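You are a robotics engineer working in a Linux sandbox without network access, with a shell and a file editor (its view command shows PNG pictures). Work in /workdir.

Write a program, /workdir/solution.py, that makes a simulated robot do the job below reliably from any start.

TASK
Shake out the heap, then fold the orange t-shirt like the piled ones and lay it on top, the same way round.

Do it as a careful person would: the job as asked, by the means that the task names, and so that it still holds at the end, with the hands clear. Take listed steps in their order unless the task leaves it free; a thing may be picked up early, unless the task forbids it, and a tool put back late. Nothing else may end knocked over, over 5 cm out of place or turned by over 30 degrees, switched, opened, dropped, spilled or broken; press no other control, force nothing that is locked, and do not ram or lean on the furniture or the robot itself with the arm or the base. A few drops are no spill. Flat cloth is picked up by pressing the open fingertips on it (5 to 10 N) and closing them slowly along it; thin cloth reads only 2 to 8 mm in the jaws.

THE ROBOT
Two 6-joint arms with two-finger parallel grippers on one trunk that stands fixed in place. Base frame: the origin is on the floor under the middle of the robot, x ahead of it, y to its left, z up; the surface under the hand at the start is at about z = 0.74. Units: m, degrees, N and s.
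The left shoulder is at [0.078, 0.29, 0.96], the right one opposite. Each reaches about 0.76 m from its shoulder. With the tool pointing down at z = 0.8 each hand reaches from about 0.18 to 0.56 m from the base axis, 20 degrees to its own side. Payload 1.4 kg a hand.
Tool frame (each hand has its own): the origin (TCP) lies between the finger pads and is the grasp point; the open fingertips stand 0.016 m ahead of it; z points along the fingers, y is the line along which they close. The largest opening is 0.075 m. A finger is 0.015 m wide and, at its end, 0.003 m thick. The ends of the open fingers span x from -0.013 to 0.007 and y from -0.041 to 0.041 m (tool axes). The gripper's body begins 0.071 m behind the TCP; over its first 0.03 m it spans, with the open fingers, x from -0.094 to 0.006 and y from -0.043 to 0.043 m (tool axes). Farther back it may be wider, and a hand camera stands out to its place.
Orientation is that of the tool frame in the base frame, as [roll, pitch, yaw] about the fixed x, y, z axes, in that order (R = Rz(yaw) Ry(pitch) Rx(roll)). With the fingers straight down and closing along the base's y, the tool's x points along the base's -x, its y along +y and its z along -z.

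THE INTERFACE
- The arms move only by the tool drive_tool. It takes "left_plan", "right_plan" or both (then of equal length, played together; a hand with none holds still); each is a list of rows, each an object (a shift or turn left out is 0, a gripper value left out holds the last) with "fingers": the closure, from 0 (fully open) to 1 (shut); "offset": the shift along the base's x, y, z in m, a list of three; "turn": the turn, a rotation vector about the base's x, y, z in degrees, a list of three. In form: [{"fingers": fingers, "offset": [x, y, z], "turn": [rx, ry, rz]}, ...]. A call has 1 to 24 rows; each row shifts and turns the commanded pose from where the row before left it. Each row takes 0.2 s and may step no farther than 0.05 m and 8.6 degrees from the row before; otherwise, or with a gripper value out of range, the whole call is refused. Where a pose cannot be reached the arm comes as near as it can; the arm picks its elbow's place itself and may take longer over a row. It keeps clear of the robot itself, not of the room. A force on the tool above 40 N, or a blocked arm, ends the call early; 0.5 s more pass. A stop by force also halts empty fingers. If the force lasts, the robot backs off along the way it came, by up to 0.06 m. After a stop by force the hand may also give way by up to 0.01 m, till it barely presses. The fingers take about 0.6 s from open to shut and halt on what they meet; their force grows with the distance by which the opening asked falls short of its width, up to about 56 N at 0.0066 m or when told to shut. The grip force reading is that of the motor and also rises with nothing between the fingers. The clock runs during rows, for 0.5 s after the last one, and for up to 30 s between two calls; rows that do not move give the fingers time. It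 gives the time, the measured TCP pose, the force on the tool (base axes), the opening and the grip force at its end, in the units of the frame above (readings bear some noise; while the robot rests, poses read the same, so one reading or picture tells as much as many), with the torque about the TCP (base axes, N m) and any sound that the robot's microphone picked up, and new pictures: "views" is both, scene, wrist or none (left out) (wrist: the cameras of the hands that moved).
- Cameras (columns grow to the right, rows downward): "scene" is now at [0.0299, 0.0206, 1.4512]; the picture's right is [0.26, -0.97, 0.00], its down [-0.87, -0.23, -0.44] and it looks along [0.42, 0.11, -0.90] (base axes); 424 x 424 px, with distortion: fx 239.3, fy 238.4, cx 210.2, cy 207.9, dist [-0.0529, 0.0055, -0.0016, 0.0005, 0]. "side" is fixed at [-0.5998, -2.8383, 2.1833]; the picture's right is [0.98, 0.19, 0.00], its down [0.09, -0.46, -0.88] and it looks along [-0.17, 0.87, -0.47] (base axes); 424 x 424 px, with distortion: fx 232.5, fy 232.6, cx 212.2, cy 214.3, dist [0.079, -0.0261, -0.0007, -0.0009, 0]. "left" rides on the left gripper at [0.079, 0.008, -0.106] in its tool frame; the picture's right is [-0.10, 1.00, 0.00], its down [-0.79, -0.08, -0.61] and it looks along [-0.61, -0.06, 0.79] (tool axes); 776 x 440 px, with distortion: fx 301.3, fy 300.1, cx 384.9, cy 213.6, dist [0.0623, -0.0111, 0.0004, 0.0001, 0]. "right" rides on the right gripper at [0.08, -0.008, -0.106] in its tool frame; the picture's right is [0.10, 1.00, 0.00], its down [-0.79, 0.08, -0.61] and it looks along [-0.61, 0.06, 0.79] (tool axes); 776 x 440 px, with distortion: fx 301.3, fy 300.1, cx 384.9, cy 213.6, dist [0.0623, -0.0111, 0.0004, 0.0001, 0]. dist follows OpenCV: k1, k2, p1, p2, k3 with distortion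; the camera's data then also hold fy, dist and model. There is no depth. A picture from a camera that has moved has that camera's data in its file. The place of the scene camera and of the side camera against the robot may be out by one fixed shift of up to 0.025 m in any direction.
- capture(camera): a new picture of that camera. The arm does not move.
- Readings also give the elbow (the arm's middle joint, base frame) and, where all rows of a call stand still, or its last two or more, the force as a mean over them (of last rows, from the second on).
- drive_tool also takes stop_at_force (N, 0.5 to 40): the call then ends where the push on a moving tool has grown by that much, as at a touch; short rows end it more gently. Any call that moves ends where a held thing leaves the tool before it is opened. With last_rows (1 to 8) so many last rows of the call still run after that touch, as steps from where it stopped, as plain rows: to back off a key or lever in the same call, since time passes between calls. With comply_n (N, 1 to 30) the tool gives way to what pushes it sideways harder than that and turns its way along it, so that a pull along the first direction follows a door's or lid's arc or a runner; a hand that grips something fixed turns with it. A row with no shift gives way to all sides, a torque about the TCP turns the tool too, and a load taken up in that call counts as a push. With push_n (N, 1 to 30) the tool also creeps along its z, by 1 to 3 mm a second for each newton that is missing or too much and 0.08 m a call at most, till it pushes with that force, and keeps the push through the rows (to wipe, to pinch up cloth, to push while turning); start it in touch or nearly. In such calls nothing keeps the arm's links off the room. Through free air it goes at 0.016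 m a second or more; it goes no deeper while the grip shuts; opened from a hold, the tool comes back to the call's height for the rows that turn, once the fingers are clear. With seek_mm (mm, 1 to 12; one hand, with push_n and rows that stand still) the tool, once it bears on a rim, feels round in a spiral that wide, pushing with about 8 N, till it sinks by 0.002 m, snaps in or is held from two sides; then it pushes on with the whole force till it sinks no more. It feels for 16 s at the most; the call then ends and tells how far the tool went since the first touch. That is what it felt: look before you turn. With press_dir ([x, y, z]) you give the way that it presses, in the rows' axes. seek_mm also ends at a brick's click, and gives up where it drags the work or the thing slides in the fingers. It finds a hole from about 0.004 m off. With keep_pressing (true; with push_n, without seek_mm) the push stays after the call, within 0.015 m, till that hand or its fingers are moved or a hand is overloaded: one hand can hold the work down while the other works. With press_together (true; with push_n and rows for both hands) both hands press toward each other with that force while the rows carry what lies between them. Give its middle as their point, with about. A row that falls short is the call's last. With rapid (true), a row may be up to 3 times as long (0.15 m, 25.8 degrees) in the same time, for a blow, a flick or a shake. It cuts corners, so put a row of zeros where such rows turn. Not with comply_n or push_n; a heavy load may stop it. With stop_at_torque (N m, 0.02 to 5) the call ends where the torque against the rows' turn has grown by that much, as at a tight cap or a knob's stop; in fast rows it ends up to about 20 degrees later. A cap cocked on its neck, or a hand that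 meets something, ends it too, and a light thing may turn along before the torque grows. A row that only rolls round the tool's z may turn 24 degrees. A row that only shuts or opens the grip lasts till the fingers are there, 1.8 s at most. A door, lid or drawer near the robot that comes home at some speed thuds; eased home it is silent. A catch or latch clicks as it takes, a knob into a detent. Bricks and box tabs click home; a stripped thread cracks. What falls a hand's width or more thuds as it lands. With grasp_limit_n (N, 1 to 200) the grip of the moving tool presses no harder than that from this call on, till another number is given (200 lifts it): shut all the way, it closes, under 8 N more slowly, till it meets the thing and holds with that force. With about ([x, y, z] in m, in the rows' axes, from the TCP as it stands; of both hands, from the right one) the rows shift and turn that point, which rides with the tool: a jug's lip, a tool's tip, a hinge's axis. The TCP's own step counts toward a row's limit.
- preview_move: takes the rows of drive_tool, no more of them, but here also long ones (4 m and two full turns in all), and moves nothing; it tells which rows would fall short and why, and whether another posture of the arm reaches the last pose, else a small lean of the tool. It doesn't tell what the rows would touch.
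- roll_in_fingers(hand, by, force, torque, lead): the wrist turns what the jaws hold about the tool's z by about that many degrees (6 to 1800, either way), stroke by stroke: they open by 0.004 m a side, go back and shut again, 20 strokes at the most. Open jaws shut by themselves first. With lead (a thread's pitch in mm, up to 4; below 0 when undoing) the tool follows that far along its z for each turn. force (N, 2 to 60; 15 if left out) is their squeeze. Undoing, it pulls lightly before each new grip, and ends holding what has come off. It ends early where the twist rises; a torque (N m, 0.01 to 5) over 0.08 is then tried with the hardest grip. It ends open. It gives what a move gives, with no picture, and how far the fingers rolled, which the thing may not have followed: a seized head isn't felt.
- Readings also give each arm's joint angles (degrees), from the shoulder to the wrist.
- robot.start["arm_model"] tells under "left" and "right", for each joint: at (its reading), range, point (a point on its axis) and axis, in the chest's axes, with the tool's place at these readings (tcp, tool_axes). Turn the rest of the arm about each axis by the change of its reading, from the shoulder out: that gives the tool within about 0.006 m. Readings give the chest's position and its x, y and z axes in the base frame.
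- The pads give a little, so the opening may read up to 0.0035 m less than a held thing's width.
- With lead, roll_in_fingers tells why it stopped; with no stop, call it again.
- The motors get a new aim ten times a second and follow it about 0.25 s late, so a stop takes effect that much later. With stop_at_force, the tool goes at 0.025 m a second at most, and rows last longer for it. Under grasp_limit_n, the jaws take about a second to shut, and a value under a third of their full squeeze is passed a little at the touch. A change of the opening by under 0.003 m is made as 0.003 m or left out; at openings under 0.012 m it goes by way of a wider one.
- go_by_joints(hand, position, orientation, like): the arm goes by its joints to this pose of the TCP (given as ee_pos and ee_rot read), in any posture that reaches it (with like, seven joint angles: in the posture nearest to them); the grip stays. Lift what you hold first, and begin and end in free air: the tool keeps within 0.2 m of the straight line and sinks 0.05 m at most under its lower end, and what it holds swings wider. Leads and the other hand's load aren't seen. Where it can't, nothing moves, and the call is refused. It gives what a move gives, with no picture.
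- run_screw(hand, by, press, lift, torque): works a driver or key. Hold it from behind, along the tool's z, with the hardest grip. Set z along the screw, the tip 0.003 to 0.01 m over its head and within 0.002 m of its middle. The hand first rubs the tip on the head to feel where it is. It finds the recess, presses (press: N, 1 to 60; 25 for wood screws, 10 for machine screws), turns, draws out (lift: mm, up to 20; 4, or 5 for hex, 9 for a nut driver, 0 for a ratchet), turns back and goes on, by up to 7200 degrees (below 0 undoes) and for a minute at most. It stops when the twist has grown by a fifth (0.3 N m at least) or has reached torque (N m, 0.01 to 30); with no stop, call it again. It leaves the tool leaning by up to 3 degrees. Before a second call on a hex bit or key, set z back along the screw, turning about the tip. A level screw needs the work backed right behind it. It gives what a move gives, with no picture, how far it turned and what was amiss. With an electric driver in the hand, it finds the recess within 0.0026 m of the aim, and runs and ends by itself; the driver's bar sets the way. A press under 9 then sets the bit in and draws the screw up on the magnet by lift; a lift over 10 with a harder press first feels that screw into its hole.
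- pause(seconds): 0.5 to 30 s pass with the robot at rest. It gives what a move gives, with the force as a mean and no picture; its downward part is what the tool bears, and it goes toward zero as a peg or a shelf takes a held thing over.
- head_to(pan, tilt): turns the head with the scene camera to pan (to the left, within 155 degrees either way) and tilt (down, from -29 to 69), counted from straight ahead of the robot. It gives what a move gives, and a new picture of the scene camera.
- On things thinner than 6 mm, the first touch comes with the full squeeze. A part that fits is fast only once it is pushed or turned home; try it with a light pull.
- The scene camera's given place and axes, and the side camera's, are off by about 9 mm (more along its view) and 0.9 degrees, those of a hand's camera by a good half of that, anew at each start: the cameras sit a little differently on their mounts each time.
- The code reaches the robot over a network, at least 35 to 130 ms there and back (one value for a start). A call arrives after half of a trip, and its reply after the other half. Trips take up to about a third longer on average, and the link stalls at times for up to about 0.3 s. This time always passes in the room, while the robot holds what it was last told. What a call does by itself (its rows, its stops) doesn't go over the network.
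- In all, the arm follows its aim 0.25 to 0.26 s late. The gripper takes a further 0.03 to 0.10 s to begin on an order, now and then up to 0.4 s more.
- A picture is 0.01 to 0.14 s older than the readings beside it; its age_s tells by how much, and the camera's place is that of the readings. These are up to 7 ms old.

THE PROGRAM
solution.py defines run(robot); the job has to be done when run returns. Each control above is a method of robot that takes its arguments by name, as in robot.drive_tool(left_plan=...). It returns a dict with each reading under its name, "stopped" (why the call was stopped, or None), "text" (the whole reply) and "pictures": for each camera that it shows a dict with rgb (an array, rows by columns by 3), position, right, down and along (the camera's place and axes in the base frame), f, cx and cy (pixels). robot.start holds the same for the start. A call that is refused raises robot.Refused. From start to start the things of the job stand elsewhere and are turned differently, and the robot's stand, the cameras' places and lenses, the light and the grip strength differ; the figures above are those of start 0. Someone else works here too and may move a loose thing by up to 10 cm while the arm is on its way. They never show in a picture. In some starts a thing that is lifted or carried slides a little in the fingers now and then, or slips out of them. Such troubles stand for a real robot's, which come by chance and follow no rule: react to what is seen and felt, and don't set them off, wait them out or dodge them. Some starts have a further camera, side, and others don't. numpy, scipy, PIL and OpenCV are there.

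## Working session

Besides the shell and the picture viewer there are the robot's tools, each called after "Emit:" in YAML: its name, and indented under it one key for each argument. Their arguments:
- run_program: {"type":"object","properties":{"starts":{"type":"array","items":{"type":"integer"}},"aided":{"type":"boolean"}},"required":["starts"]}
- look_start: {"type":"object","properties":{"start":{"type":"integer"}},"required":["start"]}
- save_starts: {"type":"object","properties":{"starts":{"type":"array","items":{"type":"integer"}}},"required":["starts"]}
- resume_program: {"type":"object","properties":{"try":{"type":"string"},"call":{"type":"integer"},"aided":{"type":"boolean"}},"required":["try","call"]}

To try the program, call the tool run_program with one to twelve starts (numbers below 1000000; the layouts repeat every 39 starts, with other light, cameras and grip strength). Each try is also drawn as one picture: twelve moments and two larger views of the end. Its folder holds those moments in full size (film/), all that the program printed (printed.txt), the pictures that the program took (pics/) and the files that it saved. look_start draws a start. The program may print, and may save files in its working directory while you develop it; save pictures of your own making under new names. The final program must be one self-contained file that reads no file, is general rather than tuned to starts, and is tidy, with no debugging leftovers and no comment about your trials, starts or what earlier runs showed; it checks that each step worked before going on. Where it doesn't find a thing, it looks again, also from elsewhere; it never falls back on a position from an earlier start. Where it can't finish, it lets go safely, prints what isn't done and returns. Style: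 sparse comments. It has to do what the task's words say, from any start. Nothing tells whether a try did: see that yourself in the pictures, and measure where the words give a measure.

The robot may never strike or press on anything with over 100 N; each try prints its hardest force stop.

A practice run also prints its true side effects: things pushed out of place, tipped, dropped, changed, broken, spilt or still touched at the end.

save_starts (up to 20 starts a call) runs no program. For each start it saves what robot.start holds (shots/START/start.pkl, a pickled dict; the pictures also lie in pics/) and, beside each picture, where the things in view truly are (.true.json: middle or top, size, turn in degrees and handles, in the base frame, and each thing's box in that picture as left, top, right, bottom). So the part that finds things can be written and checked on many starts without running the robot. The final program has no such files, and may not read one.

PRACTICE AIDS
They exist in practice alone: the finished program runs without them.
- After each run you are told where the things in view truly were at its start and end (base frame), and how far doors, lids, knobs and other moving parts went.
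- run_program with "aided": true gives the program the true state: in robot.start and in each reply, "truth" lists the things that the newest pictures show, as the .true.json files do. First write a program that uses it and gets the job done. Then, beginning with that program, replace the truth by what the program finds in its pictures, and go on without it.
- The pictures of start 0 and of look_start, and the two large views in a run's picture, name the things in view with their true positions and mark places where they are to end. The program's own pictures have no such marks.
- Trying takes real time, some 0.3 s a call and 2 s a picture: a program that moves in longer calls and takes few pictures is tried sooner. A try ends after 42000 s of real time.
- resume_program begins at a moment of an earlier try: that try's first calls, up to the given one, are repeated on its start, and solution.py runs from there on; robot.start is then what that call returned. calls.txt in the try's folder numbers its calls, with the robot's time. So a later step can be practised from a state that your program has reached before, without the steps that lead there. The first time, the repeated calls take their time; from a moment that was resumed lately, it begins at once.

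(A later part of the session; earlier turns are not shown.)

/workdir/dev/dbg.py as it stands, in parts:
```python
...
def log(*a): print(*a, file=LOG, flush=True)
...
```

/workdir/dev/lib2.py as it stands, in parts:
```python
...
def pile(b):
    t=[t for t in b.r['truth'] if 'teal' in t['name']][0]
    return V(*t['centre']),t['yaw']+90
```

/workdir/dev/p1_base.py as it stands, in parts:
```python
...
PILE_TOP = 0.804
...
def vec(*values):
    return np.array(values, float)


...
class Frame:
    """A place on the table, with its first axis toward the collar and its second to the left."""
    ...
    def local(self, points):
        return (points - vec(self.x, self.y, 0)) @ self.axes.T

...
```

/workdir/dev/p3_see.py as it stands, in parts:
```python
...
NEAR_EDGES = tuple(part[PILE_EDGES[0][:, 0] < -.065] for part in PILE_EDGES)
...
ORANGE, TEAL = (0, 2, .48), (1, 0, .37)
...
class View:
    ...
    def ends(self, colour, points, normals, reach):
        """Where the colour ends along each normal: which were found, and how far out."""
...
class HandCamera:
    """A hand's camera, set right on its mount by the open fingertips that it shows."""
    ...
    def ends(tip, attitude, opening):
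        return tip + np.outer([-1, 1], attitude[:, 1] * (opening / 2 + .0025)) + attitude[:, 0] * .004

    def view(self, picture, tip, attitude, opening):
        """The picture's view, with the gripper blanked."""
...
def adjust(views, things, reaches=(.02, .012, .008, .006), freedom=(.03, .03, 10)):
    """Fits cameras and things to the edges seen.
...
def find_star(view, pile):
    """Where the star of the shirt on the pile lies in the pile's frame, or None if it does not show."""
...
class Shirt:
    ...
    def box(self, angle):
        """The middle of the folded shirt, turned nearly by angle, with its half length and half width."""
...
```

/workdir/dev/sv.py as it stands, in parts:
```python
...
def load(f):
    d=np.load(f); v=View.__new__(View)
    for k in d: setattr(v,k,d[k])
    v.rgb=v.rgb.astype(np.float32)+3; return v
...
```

View /workdir/m.png

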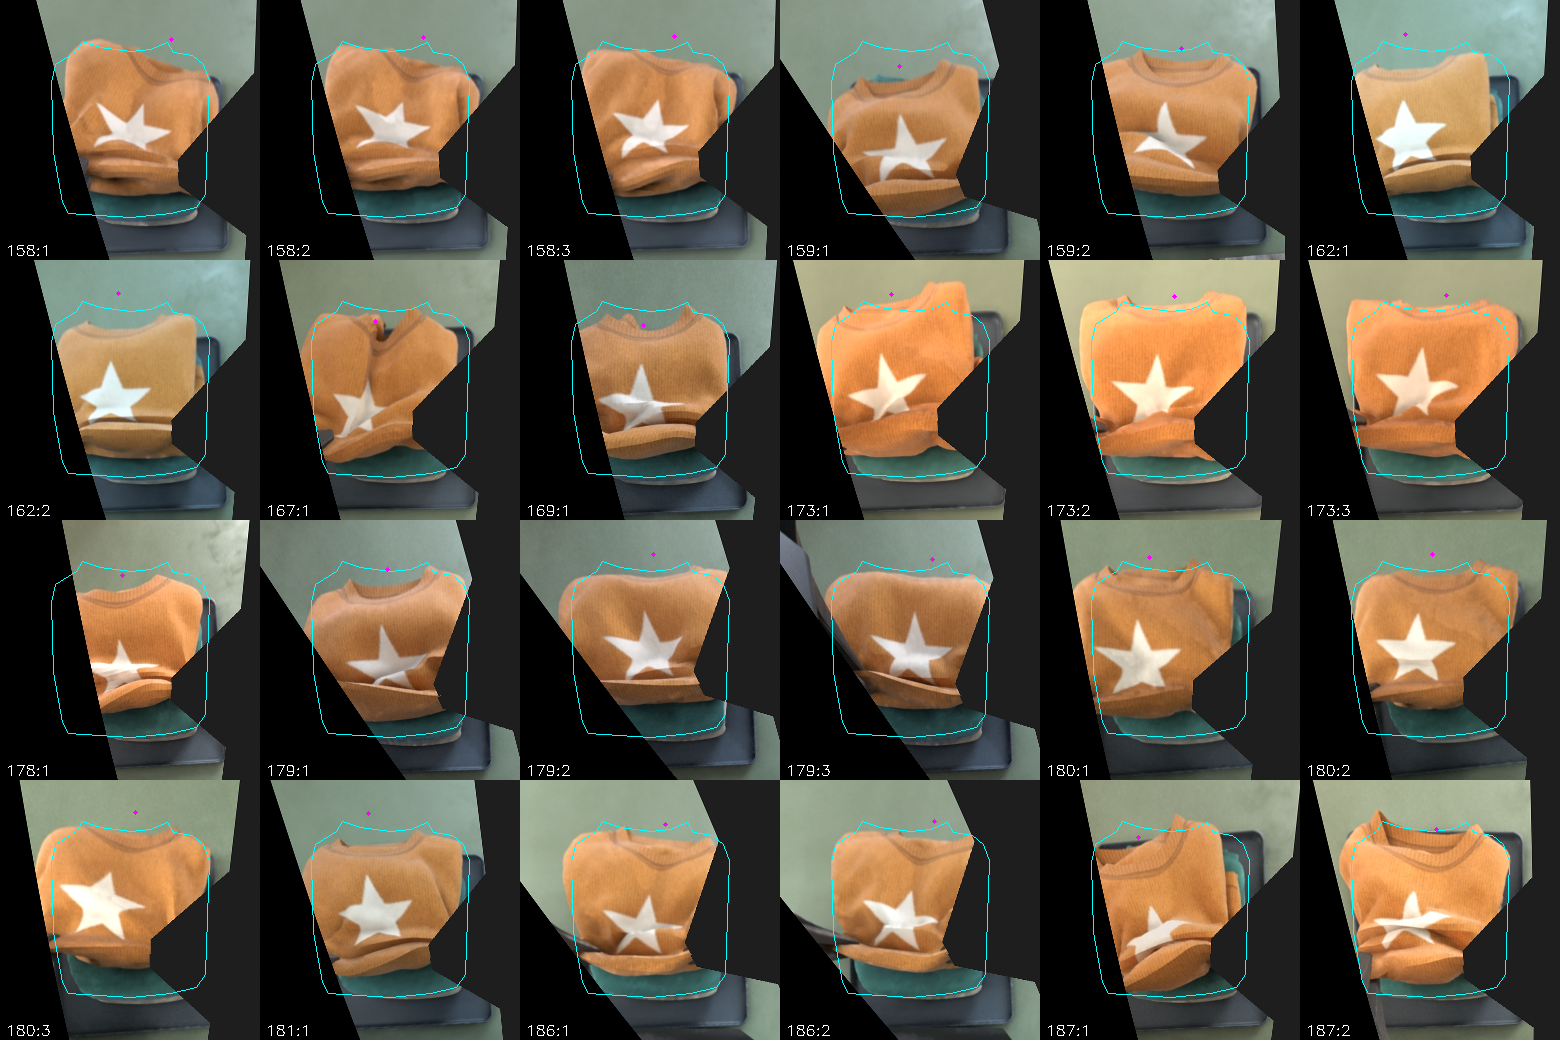

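```bash
cd /workdir; python3 dev/sv.py t 2,3,4,5,6,7,8 7 runs/059_start158 runs/059_start167 runs/059_start187; grep -E "see:|overhang|!!|MISSED|FAILED" runs/059_start158/log.txt | cut -c1-210; grep -E "shake_out>(carry|shake|play)|shake_out " runs/059_start158/log.txt | cut -c1-200
```

```text
    see: pile (0.428 -0.277 20.0) state 1 area 0.0989 spread (0.555 0.183 6.4) ov 0.942 hem [-0.217, -0.217, -0.217] | pile err [  2. -17.] -0.0 neck [112.  24.] open 1.00 top 0.749 hem [[-232.0, 154.0], [-228.
    see: pile (0.432 -0.271 20.0) state 1 area 0.0989 spread (0.559 0.189 6.4) ov 0.942 hem [-0.217, -0.217, -0.217] | pile err [  8. -13.] -0.0 neck [108.  19.] open 1.00 top 0.749 hem [[-237.0, 149.0], [-233.
    see: pile (0.425 -0.268 19.2) state 1 area 0.1015 spread (0.549 0.198 7.1) ov 0.968 hem [-0.218, -0.219, -0.219] | pile err [ 2. -8.] -0.8 neck [117.   7.] open 1.00 top 0.749 hem [[-226.0, 141.0], [-225.0,
   !! ['left hand out of reach, approached as far as the arm can: row 5 (row 5: joint 4 at its end (1 is at the shoulder); short by 0.009 m and 2.0 degrees)'] [([-146.1, -14.8, -96.5], [-14.1, -42.6, 0.0, 106.0
   !! ['left hand out of reach, approached as far as the arm can: row 1 (row 1: joint 4 at its end (1 is at the shoulder); short by 0.008 m and 2.0 degrees)'] [([-146.2, -14.9, -96.7], [-13.9, -42.6, 0.0, 105.9
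   !! ['left hand out of reach, approached as far as the arm can: row 1 (row 1: joint 4 at its end (1 is at the shoulder); short by 0.007 m and 1.0 degrees)'] [([-146.3, -14.7, -97.0], [-13.0, -42.7, 0.0, 106.0
    see: pile (0.424 -0.269 20.6) state 2 area 0.0895 | pile err [ 2. -9.] 0.6
    see: pile (0.424 -0.268 20.2) state 2 area 0.0962 | pile err [ 2. -8.] 0.2
       overhang -1 {'left': -2.0, 'right': 0.0} body [ -8. -12.] -1.2
    see: pile (0.424 -0.268 19.7) state 3 area 0.0725 | pile err [ 2. -8.] -0.3
       overhang 1 {'left': 0.0, 'right': 0.0} body [-15.   9.] 5.1
    see: pile (0.425 -0.268 19.8) state 4 area 0.0434 box (0.437 0.049 12.1) 0.336 x 0.132
    see: pile (0.425 -0.268 20.0) state 5 area 0.0270 box (0.357 0.029 2.6) 0.186 x 0.150
    see: pile (0.425 -0.268 20.0) state 6 area 0.0319 | pile err [ 3. -9.] -0.0
    see: pile (0.425 -0.268 20.0) state 6 area 0.0327 | pile err [ 3. -9.] -0.0
013 shake_out>carry>carry        t=34/324 | l [0.322 0.232 1.141] e[ 1 -4 -2] F[0 2 1] g0.0020 | r [ 0.339 -0.032  1.139] e[ 0  5 -6] F[ 1  0 -4] g0.0023
014 shake_out                    t=36/366 | l [0.32  0.232 1.128] e[-1 -4  0] F[1 0 2] g0.0020 | r [ 0.338 -0.033  1.125] e[ 0  4 -5] F[2 4 3] g0.0023
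015 shake_out>carry>carry        t=38/398 | l [0.219 0.224 1.118] e[ 8 -2  0] F[-1 -2 -4] g0.0020 | r [ 0.228 -0.041  1.117] e[-1  6 -3] F[1 3 2] g0.0023
016 shake_out>carry>carry        t=39/409 | l [0.219 0.224 1.118] e[ 8 -2  0] F[ 0  1 -1] g0.0020 | r [ 0.227 -0.046  1.118] e[-1  0 -2] F[ 2  1 -1] g0.0023
017 shake_out>carry>carry        t=40/420 | l [0.218 0.223 1.118] e[ 7 -3  0] F[0 3 0] g0.0020 | r [ 0.229 -0.047  1.119] e[ 0  0 -1] F[ 0  0 -2] g0.0023
018 shake_out>carry>carry        t=45/509 | l [0.585 0.252 0.764] e[ 4 -6  8] F[-9 -2  2] g0.0017 | r [ 0.598 -0.01   0.771] e[ 0  4 13] F[1 2 0] g0.0023
019 shake_out                    t=46/527 | l [0.585 0.256 0.764] e[ 5 -2  8] F[-2 -1  1] g0.0299 | r [ 0.601 -0.016  0.771] e[ 3 -2 13] F[-2 -1  1] g0.0304
020 shake_out                    t=49/535 | l [0.608 0.315 0.843] e[ -3  -1 -13] F[-1  0 -2] g0.0299 | r [ 0.637 -0.073  0.852] e[-1 -7 -6] F[ 8  4 -1] g0.0304
```

View /workdir/m.png

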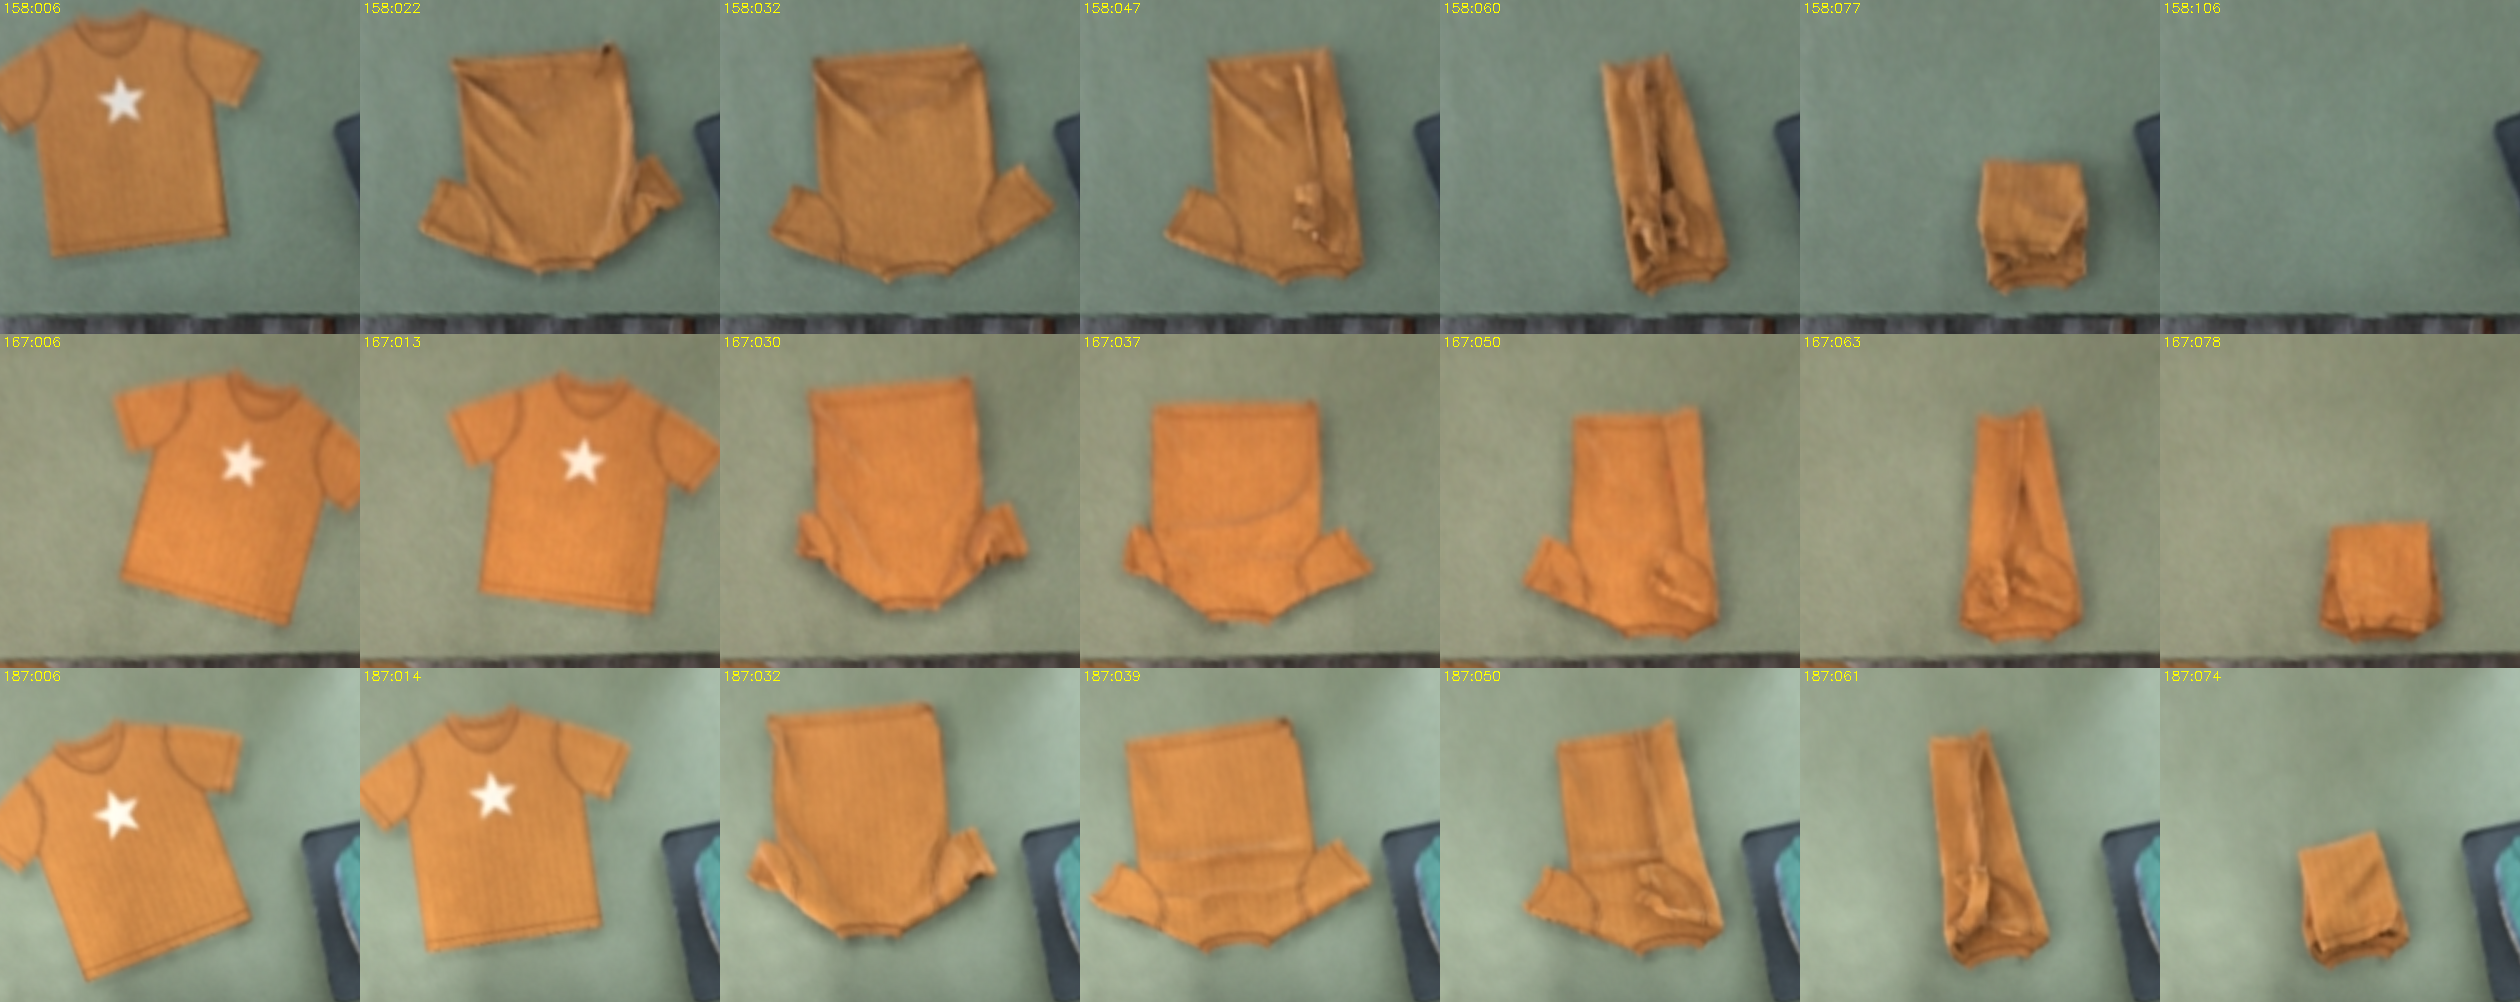

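```bash
cd /workdir; grep -E "fold_hem>(wedge|gather|carry|unclasp)| T c" runs/059_start158/log.txt | grep -A3 -E "fold_hem>(gather|carry)" | cut -c1-250 | head -12; grep -E "^[0-9]+ stack|stand|landing|MISSED" runs/059_start167/log.txt | tail -42 | cut -c1-175; ls runs/059_start167/pics | grep png | tail -32 | tr '\n' ' '; ls runs/059_start158/pics | grep png | tr '\n' ' '
```

```text
070 fold_hem>gather              t=177/2007 | l [0.58  0.118 0.752] e[ 6  3 14] F[-3  1  3] g0.0029 | r [0.584 0.066 0.746] e[ 1 -7 12] F[-4 -2  2] g0.0023
071 fold_hem>carry               t=183/2124 | l [0.314 0.056 0.813] e[2 1 1] F[0 0 2] g0.0026 | r [0.323 0.003 0.817] e[ 2 -6 10] F[0 0 4] g0.0023
      T c [0.36, 0.039, 0.763] top 0.836 open 0.26 neck [0.266, 0.034, 0.742] own [[0.312, 0.07, 0.779], [0.319, 0.012, 0.78], [0.341, 0.049, 0.757], [0.319, 0.084, 0.757]] pile (0.420 -0.261 20.0) corners [[0.267, 0.103, 0.746], [0.281, -0.043, 0.74
072 fold_hem>carry               t=184/2163 | l [0.313 0.073 0.795] e[ 5 -7  7] F[-2 -1  3] g0.0026 | r [ 0.326 -0.015  0.793] e[-1  1 11] F[-1  1  1] g0.0023
      T c [0.36, 0.037, 0.76] top 0.812 open 0.27 neck [0.266, 0.034, 0.742] own [[0.308, 0.072, 0.771], [0.316, 0.0, 0.772], [0.341, 0.049, 0.758], [0.319, 0.084, 0.758]] pile (0.420 -0.261 20.0) corners [[0.267, 0.103, 0.746], [0.281, -0.043, 0.747
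073 fold_hem>unclasp             t=185/2193 | l [0.309 0.078 0.79 ] e[ 2 -2  3] F[-2  0  1] g0.0316 | r [ 0.327 -0.019  0.791] e[ 0 -3  9] F[0 0 2] g0.0322
074 fold_hem>unclasp             t=187/2226 | l [0.272 0.076 0.788] e[-1  4 -4] F[ 1  0 -2] g0.0316 | r [ 0.292 -0.029  0.789] e[ 0 -6  3] F[ 1  0 -3] g0.0322
       stand right off [  3. -15.   2.] rot(tool) [-2.1 -1.3 -1.5] slope 2.8 agree 1.00 at [ 0.349 -0.036] cpu 0.1
       stand left off [-1.  1. -6.] rot(tool) [-0.9 -0.5  4. ] slope 1.1 agree 0.93 at [0.591 0.028] cpu 0.1
       stand right off [  6. -15.  -1.] rot(tool) [-2.1  0.7 -3.8] slope 2.2 agree 0.95 at [ 0.348 -0.031] cpu 0.1
       stand left off [-2. -2. -3.] rot(tool) [-0.9  1.3  4.7] slope 0.9 agree 0.90 at [0.557 0.17 ] cpu 0.1
       stand right off [-16. -23.  -5.] rot(tool) [-1.   2.1 -0.6] slope -0.5 agree 0.88 at [0.309 0.218] cpu 0.1
       stand left off [-2. -2. -1.] rot(tool) [0. 0. 0.] slope -3.5 agree 0.65 at [0.562 0.171] cpu 0.1
       stand right off [-16. -20.  -4.] rot(tool) [-1.5  7.2 -1.5] slope -1.8 agree 0.88 at [0.326 0.233] cpu 0.1
       stand left off [-2. -2. -2.] rot(tool) [0. 0. 0.] slope -1.7 agree 0.66 at [0.561 0.173] cpu 0.1
       stand right off [-15. -19.  -4.] rot(tool) [-1.6  6.8 -0.9] slope -1.1 agree 0.87 at [0.328 0.233] cpu 0.1
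       stand left off [-6. -7. -1.] rot(tool) [ 4.  -1.8  4.1] slope -50.9 agree 1.00 at [0.55  0.111] cpu 0.1
       stand right off [ 0. -4.  1.] rot(tool) [ 0.3  1.6 -0.1] slope 49.1 agree 1.00 at [0.559 0.004] cpu 0.1
       stand left off [-6. -9. -1.] rot(tool) [ 4.3 -2.1  3.9] slope -51.1 agree 1.00 at [0.553 0.112] cpu 0.1
       stand right off [ 0. -5.  0.] rot(tool) [ 1.3  2.2 -0.2] slope 48.8 agree 1.00 at [0.559 0.009] cpu 0.1
079 stack>straddle>set_down>set_down>travel t=204/2173 | l [0.383 0.126 0.86 ] e[-5  3  1] F[0 1 2] g0.0319 | r [ 0.396 -0.031  0.861] e[ 0 -1  2] F[-4 -1  2] g0.0324
080 stack>straddle>set_down>set_down t=205/2174 | l [0.39  0.1   0.803] e[1 2 4] F[-2  1  1] g0.0560 | r [ 0.395 -0.004  0.801] e[1 0 3] F[-6 -2  2] g0.0563
081 stack>straddle>set_down>set_down>press t=209/2235 | l [0.389 0.098 0.75 ] e[ 3 -4  8] F[ 1 -1  3] g0.0558 | r [ 0.394 -0.005  0.751] e[ 3  5 15] F[0 0 6] g0.0562
       stand left off [ 5. -0. -2.] rot(tool) [-0.2  8.3  3.6] slope -12.4 agree 1.00 at [0.393 0.098] cpu 0.1
       stand right off [0. 0. 2.] rot(tool) [0. 0. 0.] slope -14.2 agree 1.00 at [ 0.394 -0.005] cpu 0.1
082 stack>straddle>grounded      t=210/2265 | l [0.388 0.098 0.75 ] e[ 1 -3  5] F[0 0 3] g0.0558 | r [ 0.394 -0.005  0.752] e[1 3 9] F[-2  0  4] g0.0563
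083 stack>gather                 t=212/2340 | l [0.379 0.095 0.75 ] e[ 6 -5 11] F[2 0 5] g0.0074 | r [ 0.389 -0.003  0.745] e[11  1  8] F[ 4 -1  2] g0.0038
   MISSED the fingers got no hold of the fold
089 stack>straddle>set_down>set_down>travel t=224/2453 | l [0.378 0.122 0.862] e[-7  2  1] F[-5  2  0] g0.0301 | r [ 0.391 -0.028  0.865] e[-2 -1  4] F[ 1 -1  2] g0.0295
090 stack>straddle>set_down>set_down t=225/2453 | l [0.385 0.096 0.806] e[-2  1  6] F[-3  1  2] g0.0562 | r [ 0.392 -0.002  0.806] e[ 0 -1  5] F[-4 -2  1] g0.0556
091 stack>straddle>set_down>set_down>press t=229/2489 | l [0.385 0.097 0.752] e[ 0 -3  9] F[-2  0  4] g0.0560 | r [ 0.392 -0.001  0.755] e[ 3  6 17] F[2 0 6] g0.0553
       stand left off [ 5. -0.  3.] rot(tool) [-3.5  8.7  2.3] slope -14.0 agree 1.00 at [0.389 0.096] cpu 0.1
       stand right off [  3. -13.  -2.] rot(tool) [3.1 1.  1.6] slope -21.3 agree 0.94 at [ 0.395 -0.014] cpu 0.1
092 stack>straddle>set_down>set_down t=230/2515 | l [0.379 0.097 0.783] e[-5  3 -6] F[ 1  1 -2] g0.0562 | r [0.386 0.009 0.783] e[-4 -4 -8] F[-2  0  0] g0.0556
093 stack>straddle>set_down>set_down>press t=234/2564 | l [0.383 0.095 0.752] e[ 1 -4  9] F[-1  0  4] g0.0560 | r [0.388 0.012 0.755] e[ 1  5 14] F[-1  0  4] g0.0554
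       stand left off [ 5. -1.  3.] rot(tool) [-3.6  8.8  2.2] slope -14.1 agree 1.00 at [0.388 0.094] cpu 0.1
       stand right off [  3. -13.  -2.] rot(tool) [0. 0. 0.] slope -18.1 agree 0.91 at [ 0.391 -0.001] cpu 0.1
094 stack>straddle>grounded      t=234/2588 | l [0.383 0.095 0.752] e[-1 -2  6] F[-3  0  2] g0.0562 | r [0.388 0.012 0.755] e[0 2 9] F[-2 -1  2] g0.0554
095 stack>gather                 t=237/2664 | l [0.372 0.092 0.75 ] e[ 4 -4 10] F[3 0 4] g0.0074 | r [0.379 0.015 0.749] e[ 7  3 11] F[3 0 3] g0.0065
096 stack>swing>carry            t=240/2789 | l [0.3   0.095 0.976] e[-3 -1 -4] F[-2  0 -2] g0.0072 | r [0.305 0.01  0.98 ] e[-5  1 -5] F[ 1  1 -1] g0.0063
097 stack>drape>swing>carry      t=246/2957 | l [ 0.529 -0.315  0.986] e[-7 -2  6] F[-8 10  1] g0.0070 | r [ 0.551 -0.392  0.983] e[-5  7 -2] F[-6  6 -1] g0.0063
098 stack>drape>swing>carry      t=249/3093 | l [ 0.431 -0.35   0.847] e[-1 -3  6] F[ 0  0 -2] g0.0070 | r [ 0.45  -0.428  0.85 ] e[-2  5  4] F[ 0  2 -1] g0.0063
099 stack>drape>landing>peek>carry t=251/3192 | l [ 0.429 -0.35   0.848] e[-3 -4  7] F[ 4 -8 -1] g0.0070 | r [ 0.444 -0.426  0.853] e[-8  7  2] F[-5  4 -1] g0.0063
100 stack>drape>landing>peek>carry t=253/3263 | l [ 0.429 -0.349  0.851] e[-3 -2 10] F[-2  6  1] g0.0070 | r [ 0.446 -0.427  0.84 ] e[-7  5 -7] F[-1  0 -1] g0.0063
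101 stack>drape>landing          t=0/3271
       landing [-7.  3.] scene [-7.  3.] wrist [-10.   8.]
102 stack>drape                  t=254/3313 | l [ 0.43  -0.346  0.848] e[-2  0 -3] F[ 5 -9 -2] g0.0301 | r [ 0.447 -0.43   0.848] e[-5  2 -8] F[ 0  0 -3] g0.0302
103 stack>drape>let_go           t=255/3337 | l [ 0.43  -0.346  0.848] e[-2  0 -3] F[ 2 -5 -2] g0.0301 | r [ 0.447 -0.43   0.848] e[-5  2 -8] F[ 1  0 -1] g0.0302
104 stack>drape>let_go           t=258/3385 | l [ 0.405 -0.29   0.926] e[-2  0 -5] F[ 2 -4 -2] g0.0301 | r [ 0.429 -0.48   0.945] e[-3  3 -5] F[-1  3 -1] g0.0302
076_left.png 076_right.png 078_scene.png 082_scene.png 085_left.png 085_right.png 085_scene.png 087_left.png 087_right.png 092_scene.png 093_scene.png 098_scene.png 101_left.png 101_right.png 101_scene.png 109_scene.png 112_left.png 112_right.png 112_scene.png 114_left.png 114_right.png 117_scene.png 118_scene.png 119_scene.png 120_left.png 120_right.png 122_scene.png 127_scene.png 141_scene.png 142_right.png 143_right.png 144_scene.png 000_left.png 000_right.png 000_scene.png 000_side.png 002_scene.png 003_left.png 003_right.png 007_scene.png 011_left.png 011_right.png 011_scene.png 013_left.png 013_right.png 028_scene.png 041_scene.png 045_left.png 045_right.png 045_scene.png 046_left.png 046_right.png 046_scene.png 048_left.png 048_right.png 050_left.png 050_right.png 052_left.png 052_right.png 056_scene.png 061_scene.png 065_left.png 065_right.png 065_scene.png 067_left.png 067_right.png 070_left.png 070_right.png 072_scene.png 076_scene.png 079_left.png 079_right.png 079_scene.png 081_left.png 081_right.png 083_left.png 083_right.png 088_scene.png 089_scene.png 094_scene.png 097_left.png 097_right.png 097_scene.png 099_left.png 099_right.png 102_scene.png 103_scene.png 104_scene.png 105_left.png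 105_right.png 107_scene.png 108_scene.png 109_scene.png 110_left.png 110_right.png 112_scene.png 113_scene.png 114_scene.png 115_left.png 115_right.png 117_scene.png 118_scene.png 123_scene.png 137_scene.png 138_right.png 139_right.png 140_scene.png 
```

```bash
cd /workdir; for d in runs/059_start*; do python3 - $d <<'E'
import sys,re
d=sys.argv[1]; L=open(d+'/log.txt').read().split('\n')
i=[i for i,l in enumerate(L) if 'stack>gather' in l]
import numpy as np
def pts(l): return np.array([m.split() for m in re.findall(r'\| [lr] \[([^\]]*)\]',l)],float)
def es(l): return np.array([m.split() for m in re.findall(r' e\[([^\]]*)\]',l)],float)
st=[l for l in L[:i[-1]] if 'stand' in l][-2:]
offs=[re.search(r'off \[([^\]]*)\]',l).group(1) for l in st]
sw=[l for l in L[i[-1]:] if 'swing' in l][:3]
dist=[np.linalg.norm(np.diff(pts(l),axis=0))*1e3 for l in [L[i[-1]]]+sw]
aim=[np.linalg.norm(np.diff(pts(l)-es(l)/1e3,axis=0))*1e3 for l in sw]
print(d[-3:],offs,'read',np.round(dist),'aim',np.round(aim),[re.findall(r'g(0\.\d+)',L[k]) for k in i])
E
done
```

```text
158 [' 0.  0. -6.', ' 5. -2. -4.'] read [85. 91. 89. 88.] aim [98. 96. 97.] [['0.0070', '0.0064']]
159 [' 8. -2. -1.', '-0.  5. -4.'] read [ 92. 103. 101.  95.] aim [105. 105. 104.] [['0.0083', '0.0054']]
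162 [' 3. -0. -1.', '-3. -0. -1.'] read [89. 97. 95. 95.] aim [99. 98. 99.] [['0.0073', '0.0050'], ['0.0073', '0.0046']]
167 [' 5. -1.  3.', '  3. -13.  -2.'] read [77. 85. 80. 80.] aim [87. 88. 88.] [['0.0074', '0.0038'], ['0.0074', '0.0065']]
169 [' 0. -0.  0.', '-5.  5. -2.'] read [ 88. 102.  94.  93.] aim [105. 105. 105.] [['0.0068', '0.0064']]
173 [' 7. -1.  1.', ' -3.  -5. -14.'] read [86. 90. 93. 89.] aim [ 96.  99. 100.] [['0.0068', '0.0043'], ['0.0071', '0.0047']]
178 ['10. -1. -1.', ' 3. -6.  8.'] read [84. 94. 92. 91.] aim [94. 96. 96.] [['0.0067', '0.0062']]
179 [' 5. -0. -2.', '-6.  2. -0.'] read [ 89.  99. 100.  90.] aim [102. 103. 103.] [['0.0078', '0.0070']]
180 ['-0.  0. -2.', '-2. -5. -5.'] read [79. 93. 91. 91.] aim [93. 93. 93.] [['0.0078', '0.0070']]
181 [' 0. -0. -1.', '-5.  4. -3.'] read [ 89. 101. 101.  98.] aim [103. 102. 103.] [['0.0076', '0.0048'], ['0.0070', '0.0070']]
186 ['-3.  1. -4.', ' -2. -12.  -4.'] read [72. 81. 82. 70.] aim [84. 85. 84.] [['0.0072', '0.0072']]
187 [' 2.  0. -1.', '  5.  -3. -11.'] read [83. 94. 98. 95.] aim [95. 95. 95.] [['0.0072', '0.0072']]
```

```bash
cd /workdir; python3 - <<'E'
import cv2,numpy as np
def f(p,box,s=3): 
    im=cv2.imread(p)[box[1]:box[3],box[0]:box[2]]; im=cv2.resize(im,(390,390),interpolation=cv2.INTER_CUBIC); cv2.putText(im,p.split('start')[-1].replace('/pics',''),(3,14),0,.45,(0,255,255),1); return im
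a='runs/059_start167/pics/'; b='runs/059_start158/pics/'
r1=[f(a+'109_scene.png',(130,150,260,280)),f(a+'117_scene.png',(90,130,270,310)),f(a+'118_scene.png',(240,60,420,240)),f(a+'119_scene.png',(220,90,380,250))]
r2=[f(b+'076_scene.png',(110,90,290,270)),f(b+'088_scene.png',(110,130,290,310)),f(b+'089_scene.png',(110,130,290,310)),f(b+'094_scene.png',(130,150,260,280))]
cv2.imwrite('m.png',np.vstack([np.hstack(r1),np.hstack(r2)]))
E
```

```text
(no output)
```

View /workdir/m.png

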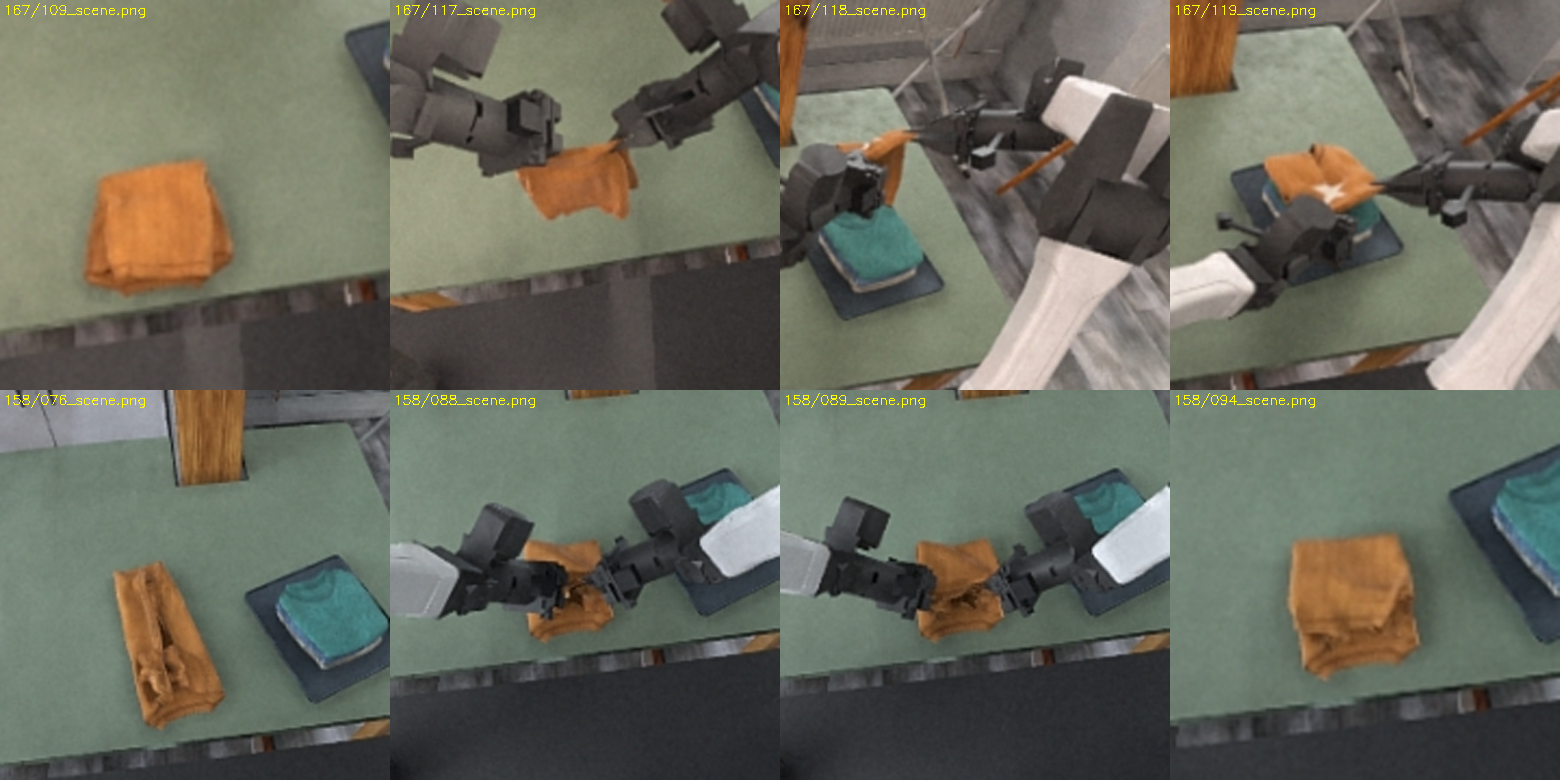

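```bash
cd /workdir; grep -E "fold_hem|!!|MISSED|stand" runs/059_start186/log.txt | grep -B12 -A3 '!!' | cut -c1-420; grep -E "!!" runs/058_start70/log.txt | cut -c1-420; grep -h -B1 '!!' runs/059_start180/log.txt | cut -c1-420; sed -n '68,71p' runs/059_start186/calls.txt | cut -c1-600
```

```text
       stand right off [10. -1. -3.] rot(tool) [ 0.3 -0.1  0.6] slope 49.5 agree 1.00 at [0.585 0.007] cpu 0.1
063 fold_hem>straddle>set_down>set_down t=170/1921 | l [0.568 0.124 0.792] e[-4  0 -5] F[-8 -2  1] g0.0498 | r [0.557 0.013 0.778] e[ -3  -2 -13] F[ 3  0 -2] g0.0502
064 fold_hem>straddle>set_down>set_down>press t=173/1925 | l [0.571 0.125 0.774] e[ 3 -2 20] F[4 1 4] g0.0496 | r [0.561 0.014 0.767] e[ 7  3 21] F[-1 -1  5] g0.0500
       stand left off [ -7. -12. -11.] rot(tool) [-1.8  3.2 -1.8] slope -48.8 agree 1.00 at [0.565 0.113] cpu 0.1
       stand right off [13. -1. -3.] rot(tool) [0.2 0.5 0.5] slope 49.5 agree 1.00 at [0.574 0.013] cpu 0.1
065 fold_hem>straddle>set_down>set_down t=174/1926 | l [0.57  0.127 0.79 ] e[-6  0 -9] F[-7 -2  1] g0.0498 | r [0.557 0.012 0.779] e[ -1  -1 -12] F[ 4  2 -3] g0.0502
066 fold_hem>straddle>set_down>set_down>press t=177/1929 | l [0.576 0.13  0.774] e[ 5 -1 20] F[6 1 3] g0.0496 | r [0.559 0.012 0.767] e[ 7  3 21] F[ 0 -1  5] g0.0500
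       stand left off [ -8.  -9. -11.] rot(tool) [-1.2  3.1 -1.9] slope -49.0 agree 1.00 at [0.568 0.121] cpu 0.1
       stand right off [12. -0. -3.] rot(tool) [0.1 0.2 0.5] slope 49.5 agree 1.00 at [0.571 0.011] cpu 0.1
067 fold_hem>straddle>grounded   t=178/1930 | l [0.576 0.129 0.775] e[ 3 -1 13] F[-3 -1  2] g0.0496 | r [0.558 0.013 0.767] e[ 4  3 14] F[-7 -3  4] g0.0500
068 fold_hem>wedge               t=180/1941 | l [0.577 0.125 0.775] e[ 7 21 14] F[4 6 4] g0.0496 | r [0.565 0.027 0.767] e[ 7 -9 12] F[-8 -5  5] g0.0502
069 fold_hem>gather              t=181/1958 | l [0.575 0.116 0.773] e[ 8 21 31] F[-4 -1  1] g0.0448 | r [0.562 0.031 0.764] e[  2 -15  25] F[1 0 0] g0.0402
   !! ['stopped in row 2 (left hand): the force on the tool passed its limit at 40 N (the readings are from after the stop); the commanded pose is now the measured one'] [([-120.3, 1.8, -172.2], [2.4, 75.4, 0.0, 49.1, 36.8, 32.2, 19.6]), ([120.0, 7.2, 168.6], [18.6, 69.9, 0.0, 67.0, -1.4, 44.0, 45.5])]
   MISSED the fingers got no hold of the hem
075 fold_hem>straddle>set_down>set_down>travel t=194/2038 | l [0.567 0.148 0.874] e[0 5 1] F[1 1 0] g0.0296 | r [ 0.575 -0.011  0.882] e[ 2 -1  9] F[-10  -1   1] g0.0302
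076 fold_hem>straddle>set_down>set_down t=195/2039 | l [0.569 0.123 0.804] e[1 6 3] F[ 0  1 -1] g0.0496 | r [0.574 0.015 0.815] e[ 2  0 14] F[-8 -2  3] g0.0502
   !! ['stopped in row 2 (left hand): the force on the tool passed its limit at 40 N (the readings are from after the stop); the commanded pose is now the measured one'] [([-120.2, 4.6, -162.4], [-3.3, 74.1, 0.0, 55.8, 23.3, 34.1, 26.0]), ([118.7, 9.7, 158.8], [24.6, 83.4, 0.0, 38.9, 2.3, 56.4, 58.1])]
071 fold_hem>unclasp             t=183/2115 | l [0.332 0.092 0.792] e[ 4 -7  6] F[-1 -1  1] g0.0324 | r [0.33  0.032 0.801] e[-1 19 16] F[0 1 0] g0.0324
   !! ["right hand out of reach, approached as far as the arm can: row 1 (row 1: the arm can't take that pose from this posture; short by 0.0 m and 3.0 degrees)"] [([144.5, 39.7, 43.8], [20.1, 15.8, 0.0, 145.5, -6.4, 43.7, -92.0]), ([-135.7, 37.4, -40.1], [42.9, 23.7, 0.0, 141.4, -33.4, 58.9, -67.1])]
68 180.2 s drive_tool
69 181.1 s drive_tool
70 181.8 s drive_tool
71 183.0 s drive_tool
```

```bash
cd /workdir; cat > dev/pk4.py <<'E'
import sys, pickle, glob
exec(''.join(open('/workdir/dev/'+f).read() for f in ('p1_base.py','p2_arm.py','p3_see.py','p4_job.py')))
sys.path.insert(0,'/workdir/dev'); import vis
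def tr(T):
    o=[t for t in T if 'orange' in t['name']][0]; p=[t for t in T if 'teal' in t['name']]
    return o,(Frame(*p[0]['centre'][:2],p[0]['yaw']+90) if p else None)
R={}
def slope(v,pile,q,half,z):
    B=np.linspace(-half,half,21); pts=np.array([pile(.075,q+b,z) for b in B]); f,o=v.ends(ORANGE,pts,0*pts+pile.axes[0],.045)
    return -np.polyfit(B[f],o[f],1)[0], np.mean(o[f])
for f in sys.argv[1:]:
    d=pickle.load(open(f,'rb')); pile=Frame(*d['pile']); P=tr(d['during'])[1] or pile
    o=tr(d['during'])[0]; n=P.local(np.array(o['neck'])); c=P.local(np.array(o['centre']))
    cam=HandCamera.__new__(HandCamera); cam.shift=d['shift']; v0=cam.view(*d['sight']); tip=d['sight'][1]
    for name,sp in (('raw',None),('6/3',vec(.006,.006,.003,3,3,3)),('6/1',vec(.006,.006,.003,1,1,3)),('3/2',vec(.003,.003,.002,2,2,2)),('8/2',vec(.008,.008,.001,2,2,3))):
        v=v0 if sp is None else adjust([(v0,tip,sp)],[(TEAL,NEAR_EDGES,pile)],freedom=0)[0][0]
        s=find_star(v,pile)
        if s is None: continue
        for half in (.04,.055):
            sl,far=slope(v,pile,s[1],half,PILE_TOP+.016)
            R.setdefault((name,half),[]).append([*s,sl,far,*c[:2],*n[:2]])
for k,r in R.items():
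    r=np.array(r); one=np.ones(len(r)); out='%s n=%d'%(k,len(r))
    for nm,X,y in (('c_al',[r[:,0]],r[:,4]),('c_ac',[r[:,1]],r[:,5]),('s',[r[:,1],r[:,2]],(r[:,5]+r[:,7])/2),('n_al',[r[:,0],r[:,3]],r[:,6])):
        A=np.c_[np.array(X).T,one]; w=np.linalg.lstsq(A,y,rcond=None)[0]; out+=' | %s %s sd %.1f'%(nm,w.round(3),(A@w-y).std()*1e3)
    print(out)
E
python3 dev/pk4.py runs/059_start*/peek*.pkl
```

```text
('raw', 0.04) n=23 | c_al [0.545 0.003] sd 6.7 | c_ac [0.383 0.001] sd 6.6 | s [0.323 0.054 0.001] sd 6.6 | n_al [ 0.827 -0.34   0.1  ] sd 8.5
('raw', 0.055) n=23 | c_al [0.545 0.003] sd 6.7 | c_ac [0.383 0.001] sd 6.6 | s [ 0.208  0.071 -0.   ] sd 4.3 | n_al [ 0.806 -0.338  0.099] sd 8.5
('6/3', 0.04) n=23 | c_al [0.777 0.006] sd 5.1 | c_ac [ 0.658 -0.001] sd 4.0 | s [ 0.713  0.043 -0.004] sd 4.8 | n_al [ 0.918 -0.029  0.101] sd 7.2
('6/3', 0.055) n=23 | c_al [0.777 0.006] sd 5.1 | c_ac [ 0.658 -0.001] sd 4.0 | s [ 0.578  0.058 -0.005] sd 4.2 | n_al [0.902 0.01  0.101] sd 7.2
('6/1', 0.04) n=23 | c_al [0.698 0.005] sd 5.5 | c_ac [ 0.594 -0.002] sd 4.1 | s [ 0.578  0.044 -0.005] sd 4.8 | n_al [ 0.823 -0.087  0.1  ] sd 7.8
('6/1', 0.055) n=23 | c_al [0.698 0.005] sd 5.5 | c_ac [ 0.594 -0.002] sd 4.1 | s [ 0.369  0.061 -0.005] sd 4.0 | n_al [ 0.81  -0.057  0.1  ] sd 7.8
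('3/2', 0.04) n=23 | c_al [0.74  0.005] sd 5.1 | c_ac [ 0.728 -0.002] sd 4.3 | s [ 0.812  0.043 -0.005] sd 5.2 | n_al [ 0.888 -0.027  0.101] sd 7.1
('3/2', 0.055) n=23 | c_al [0.74  0.005] sd 5.1 | c_ac [ 0.728 -0.002] sd 4.3 | s [ 0.707  0.056 -0.005] sd 5.0 | n_al [0.871 0.01  0.1  ] sd 7.1
('8/2', 0.04) n=23 | c_al [0.733 0.005] sd 5.4 | c_ac [ 0.59  -0.002] sd 3.9 | s [ 0.594  0.043 -0.004] sd 4.5 | n_al [ 0.875 -0.099  0.101] sd 7.6
('8/2', 0.055) n=23 | c_al [0.733 0.005] sd 5.4 | c_ac [ 0.59  -0.002] sd 3.9 | s [ 0.403  0.06  -0.005] sd 3.8 | n_al [ 0.86  -0.066  0.101] sd 7.7
```

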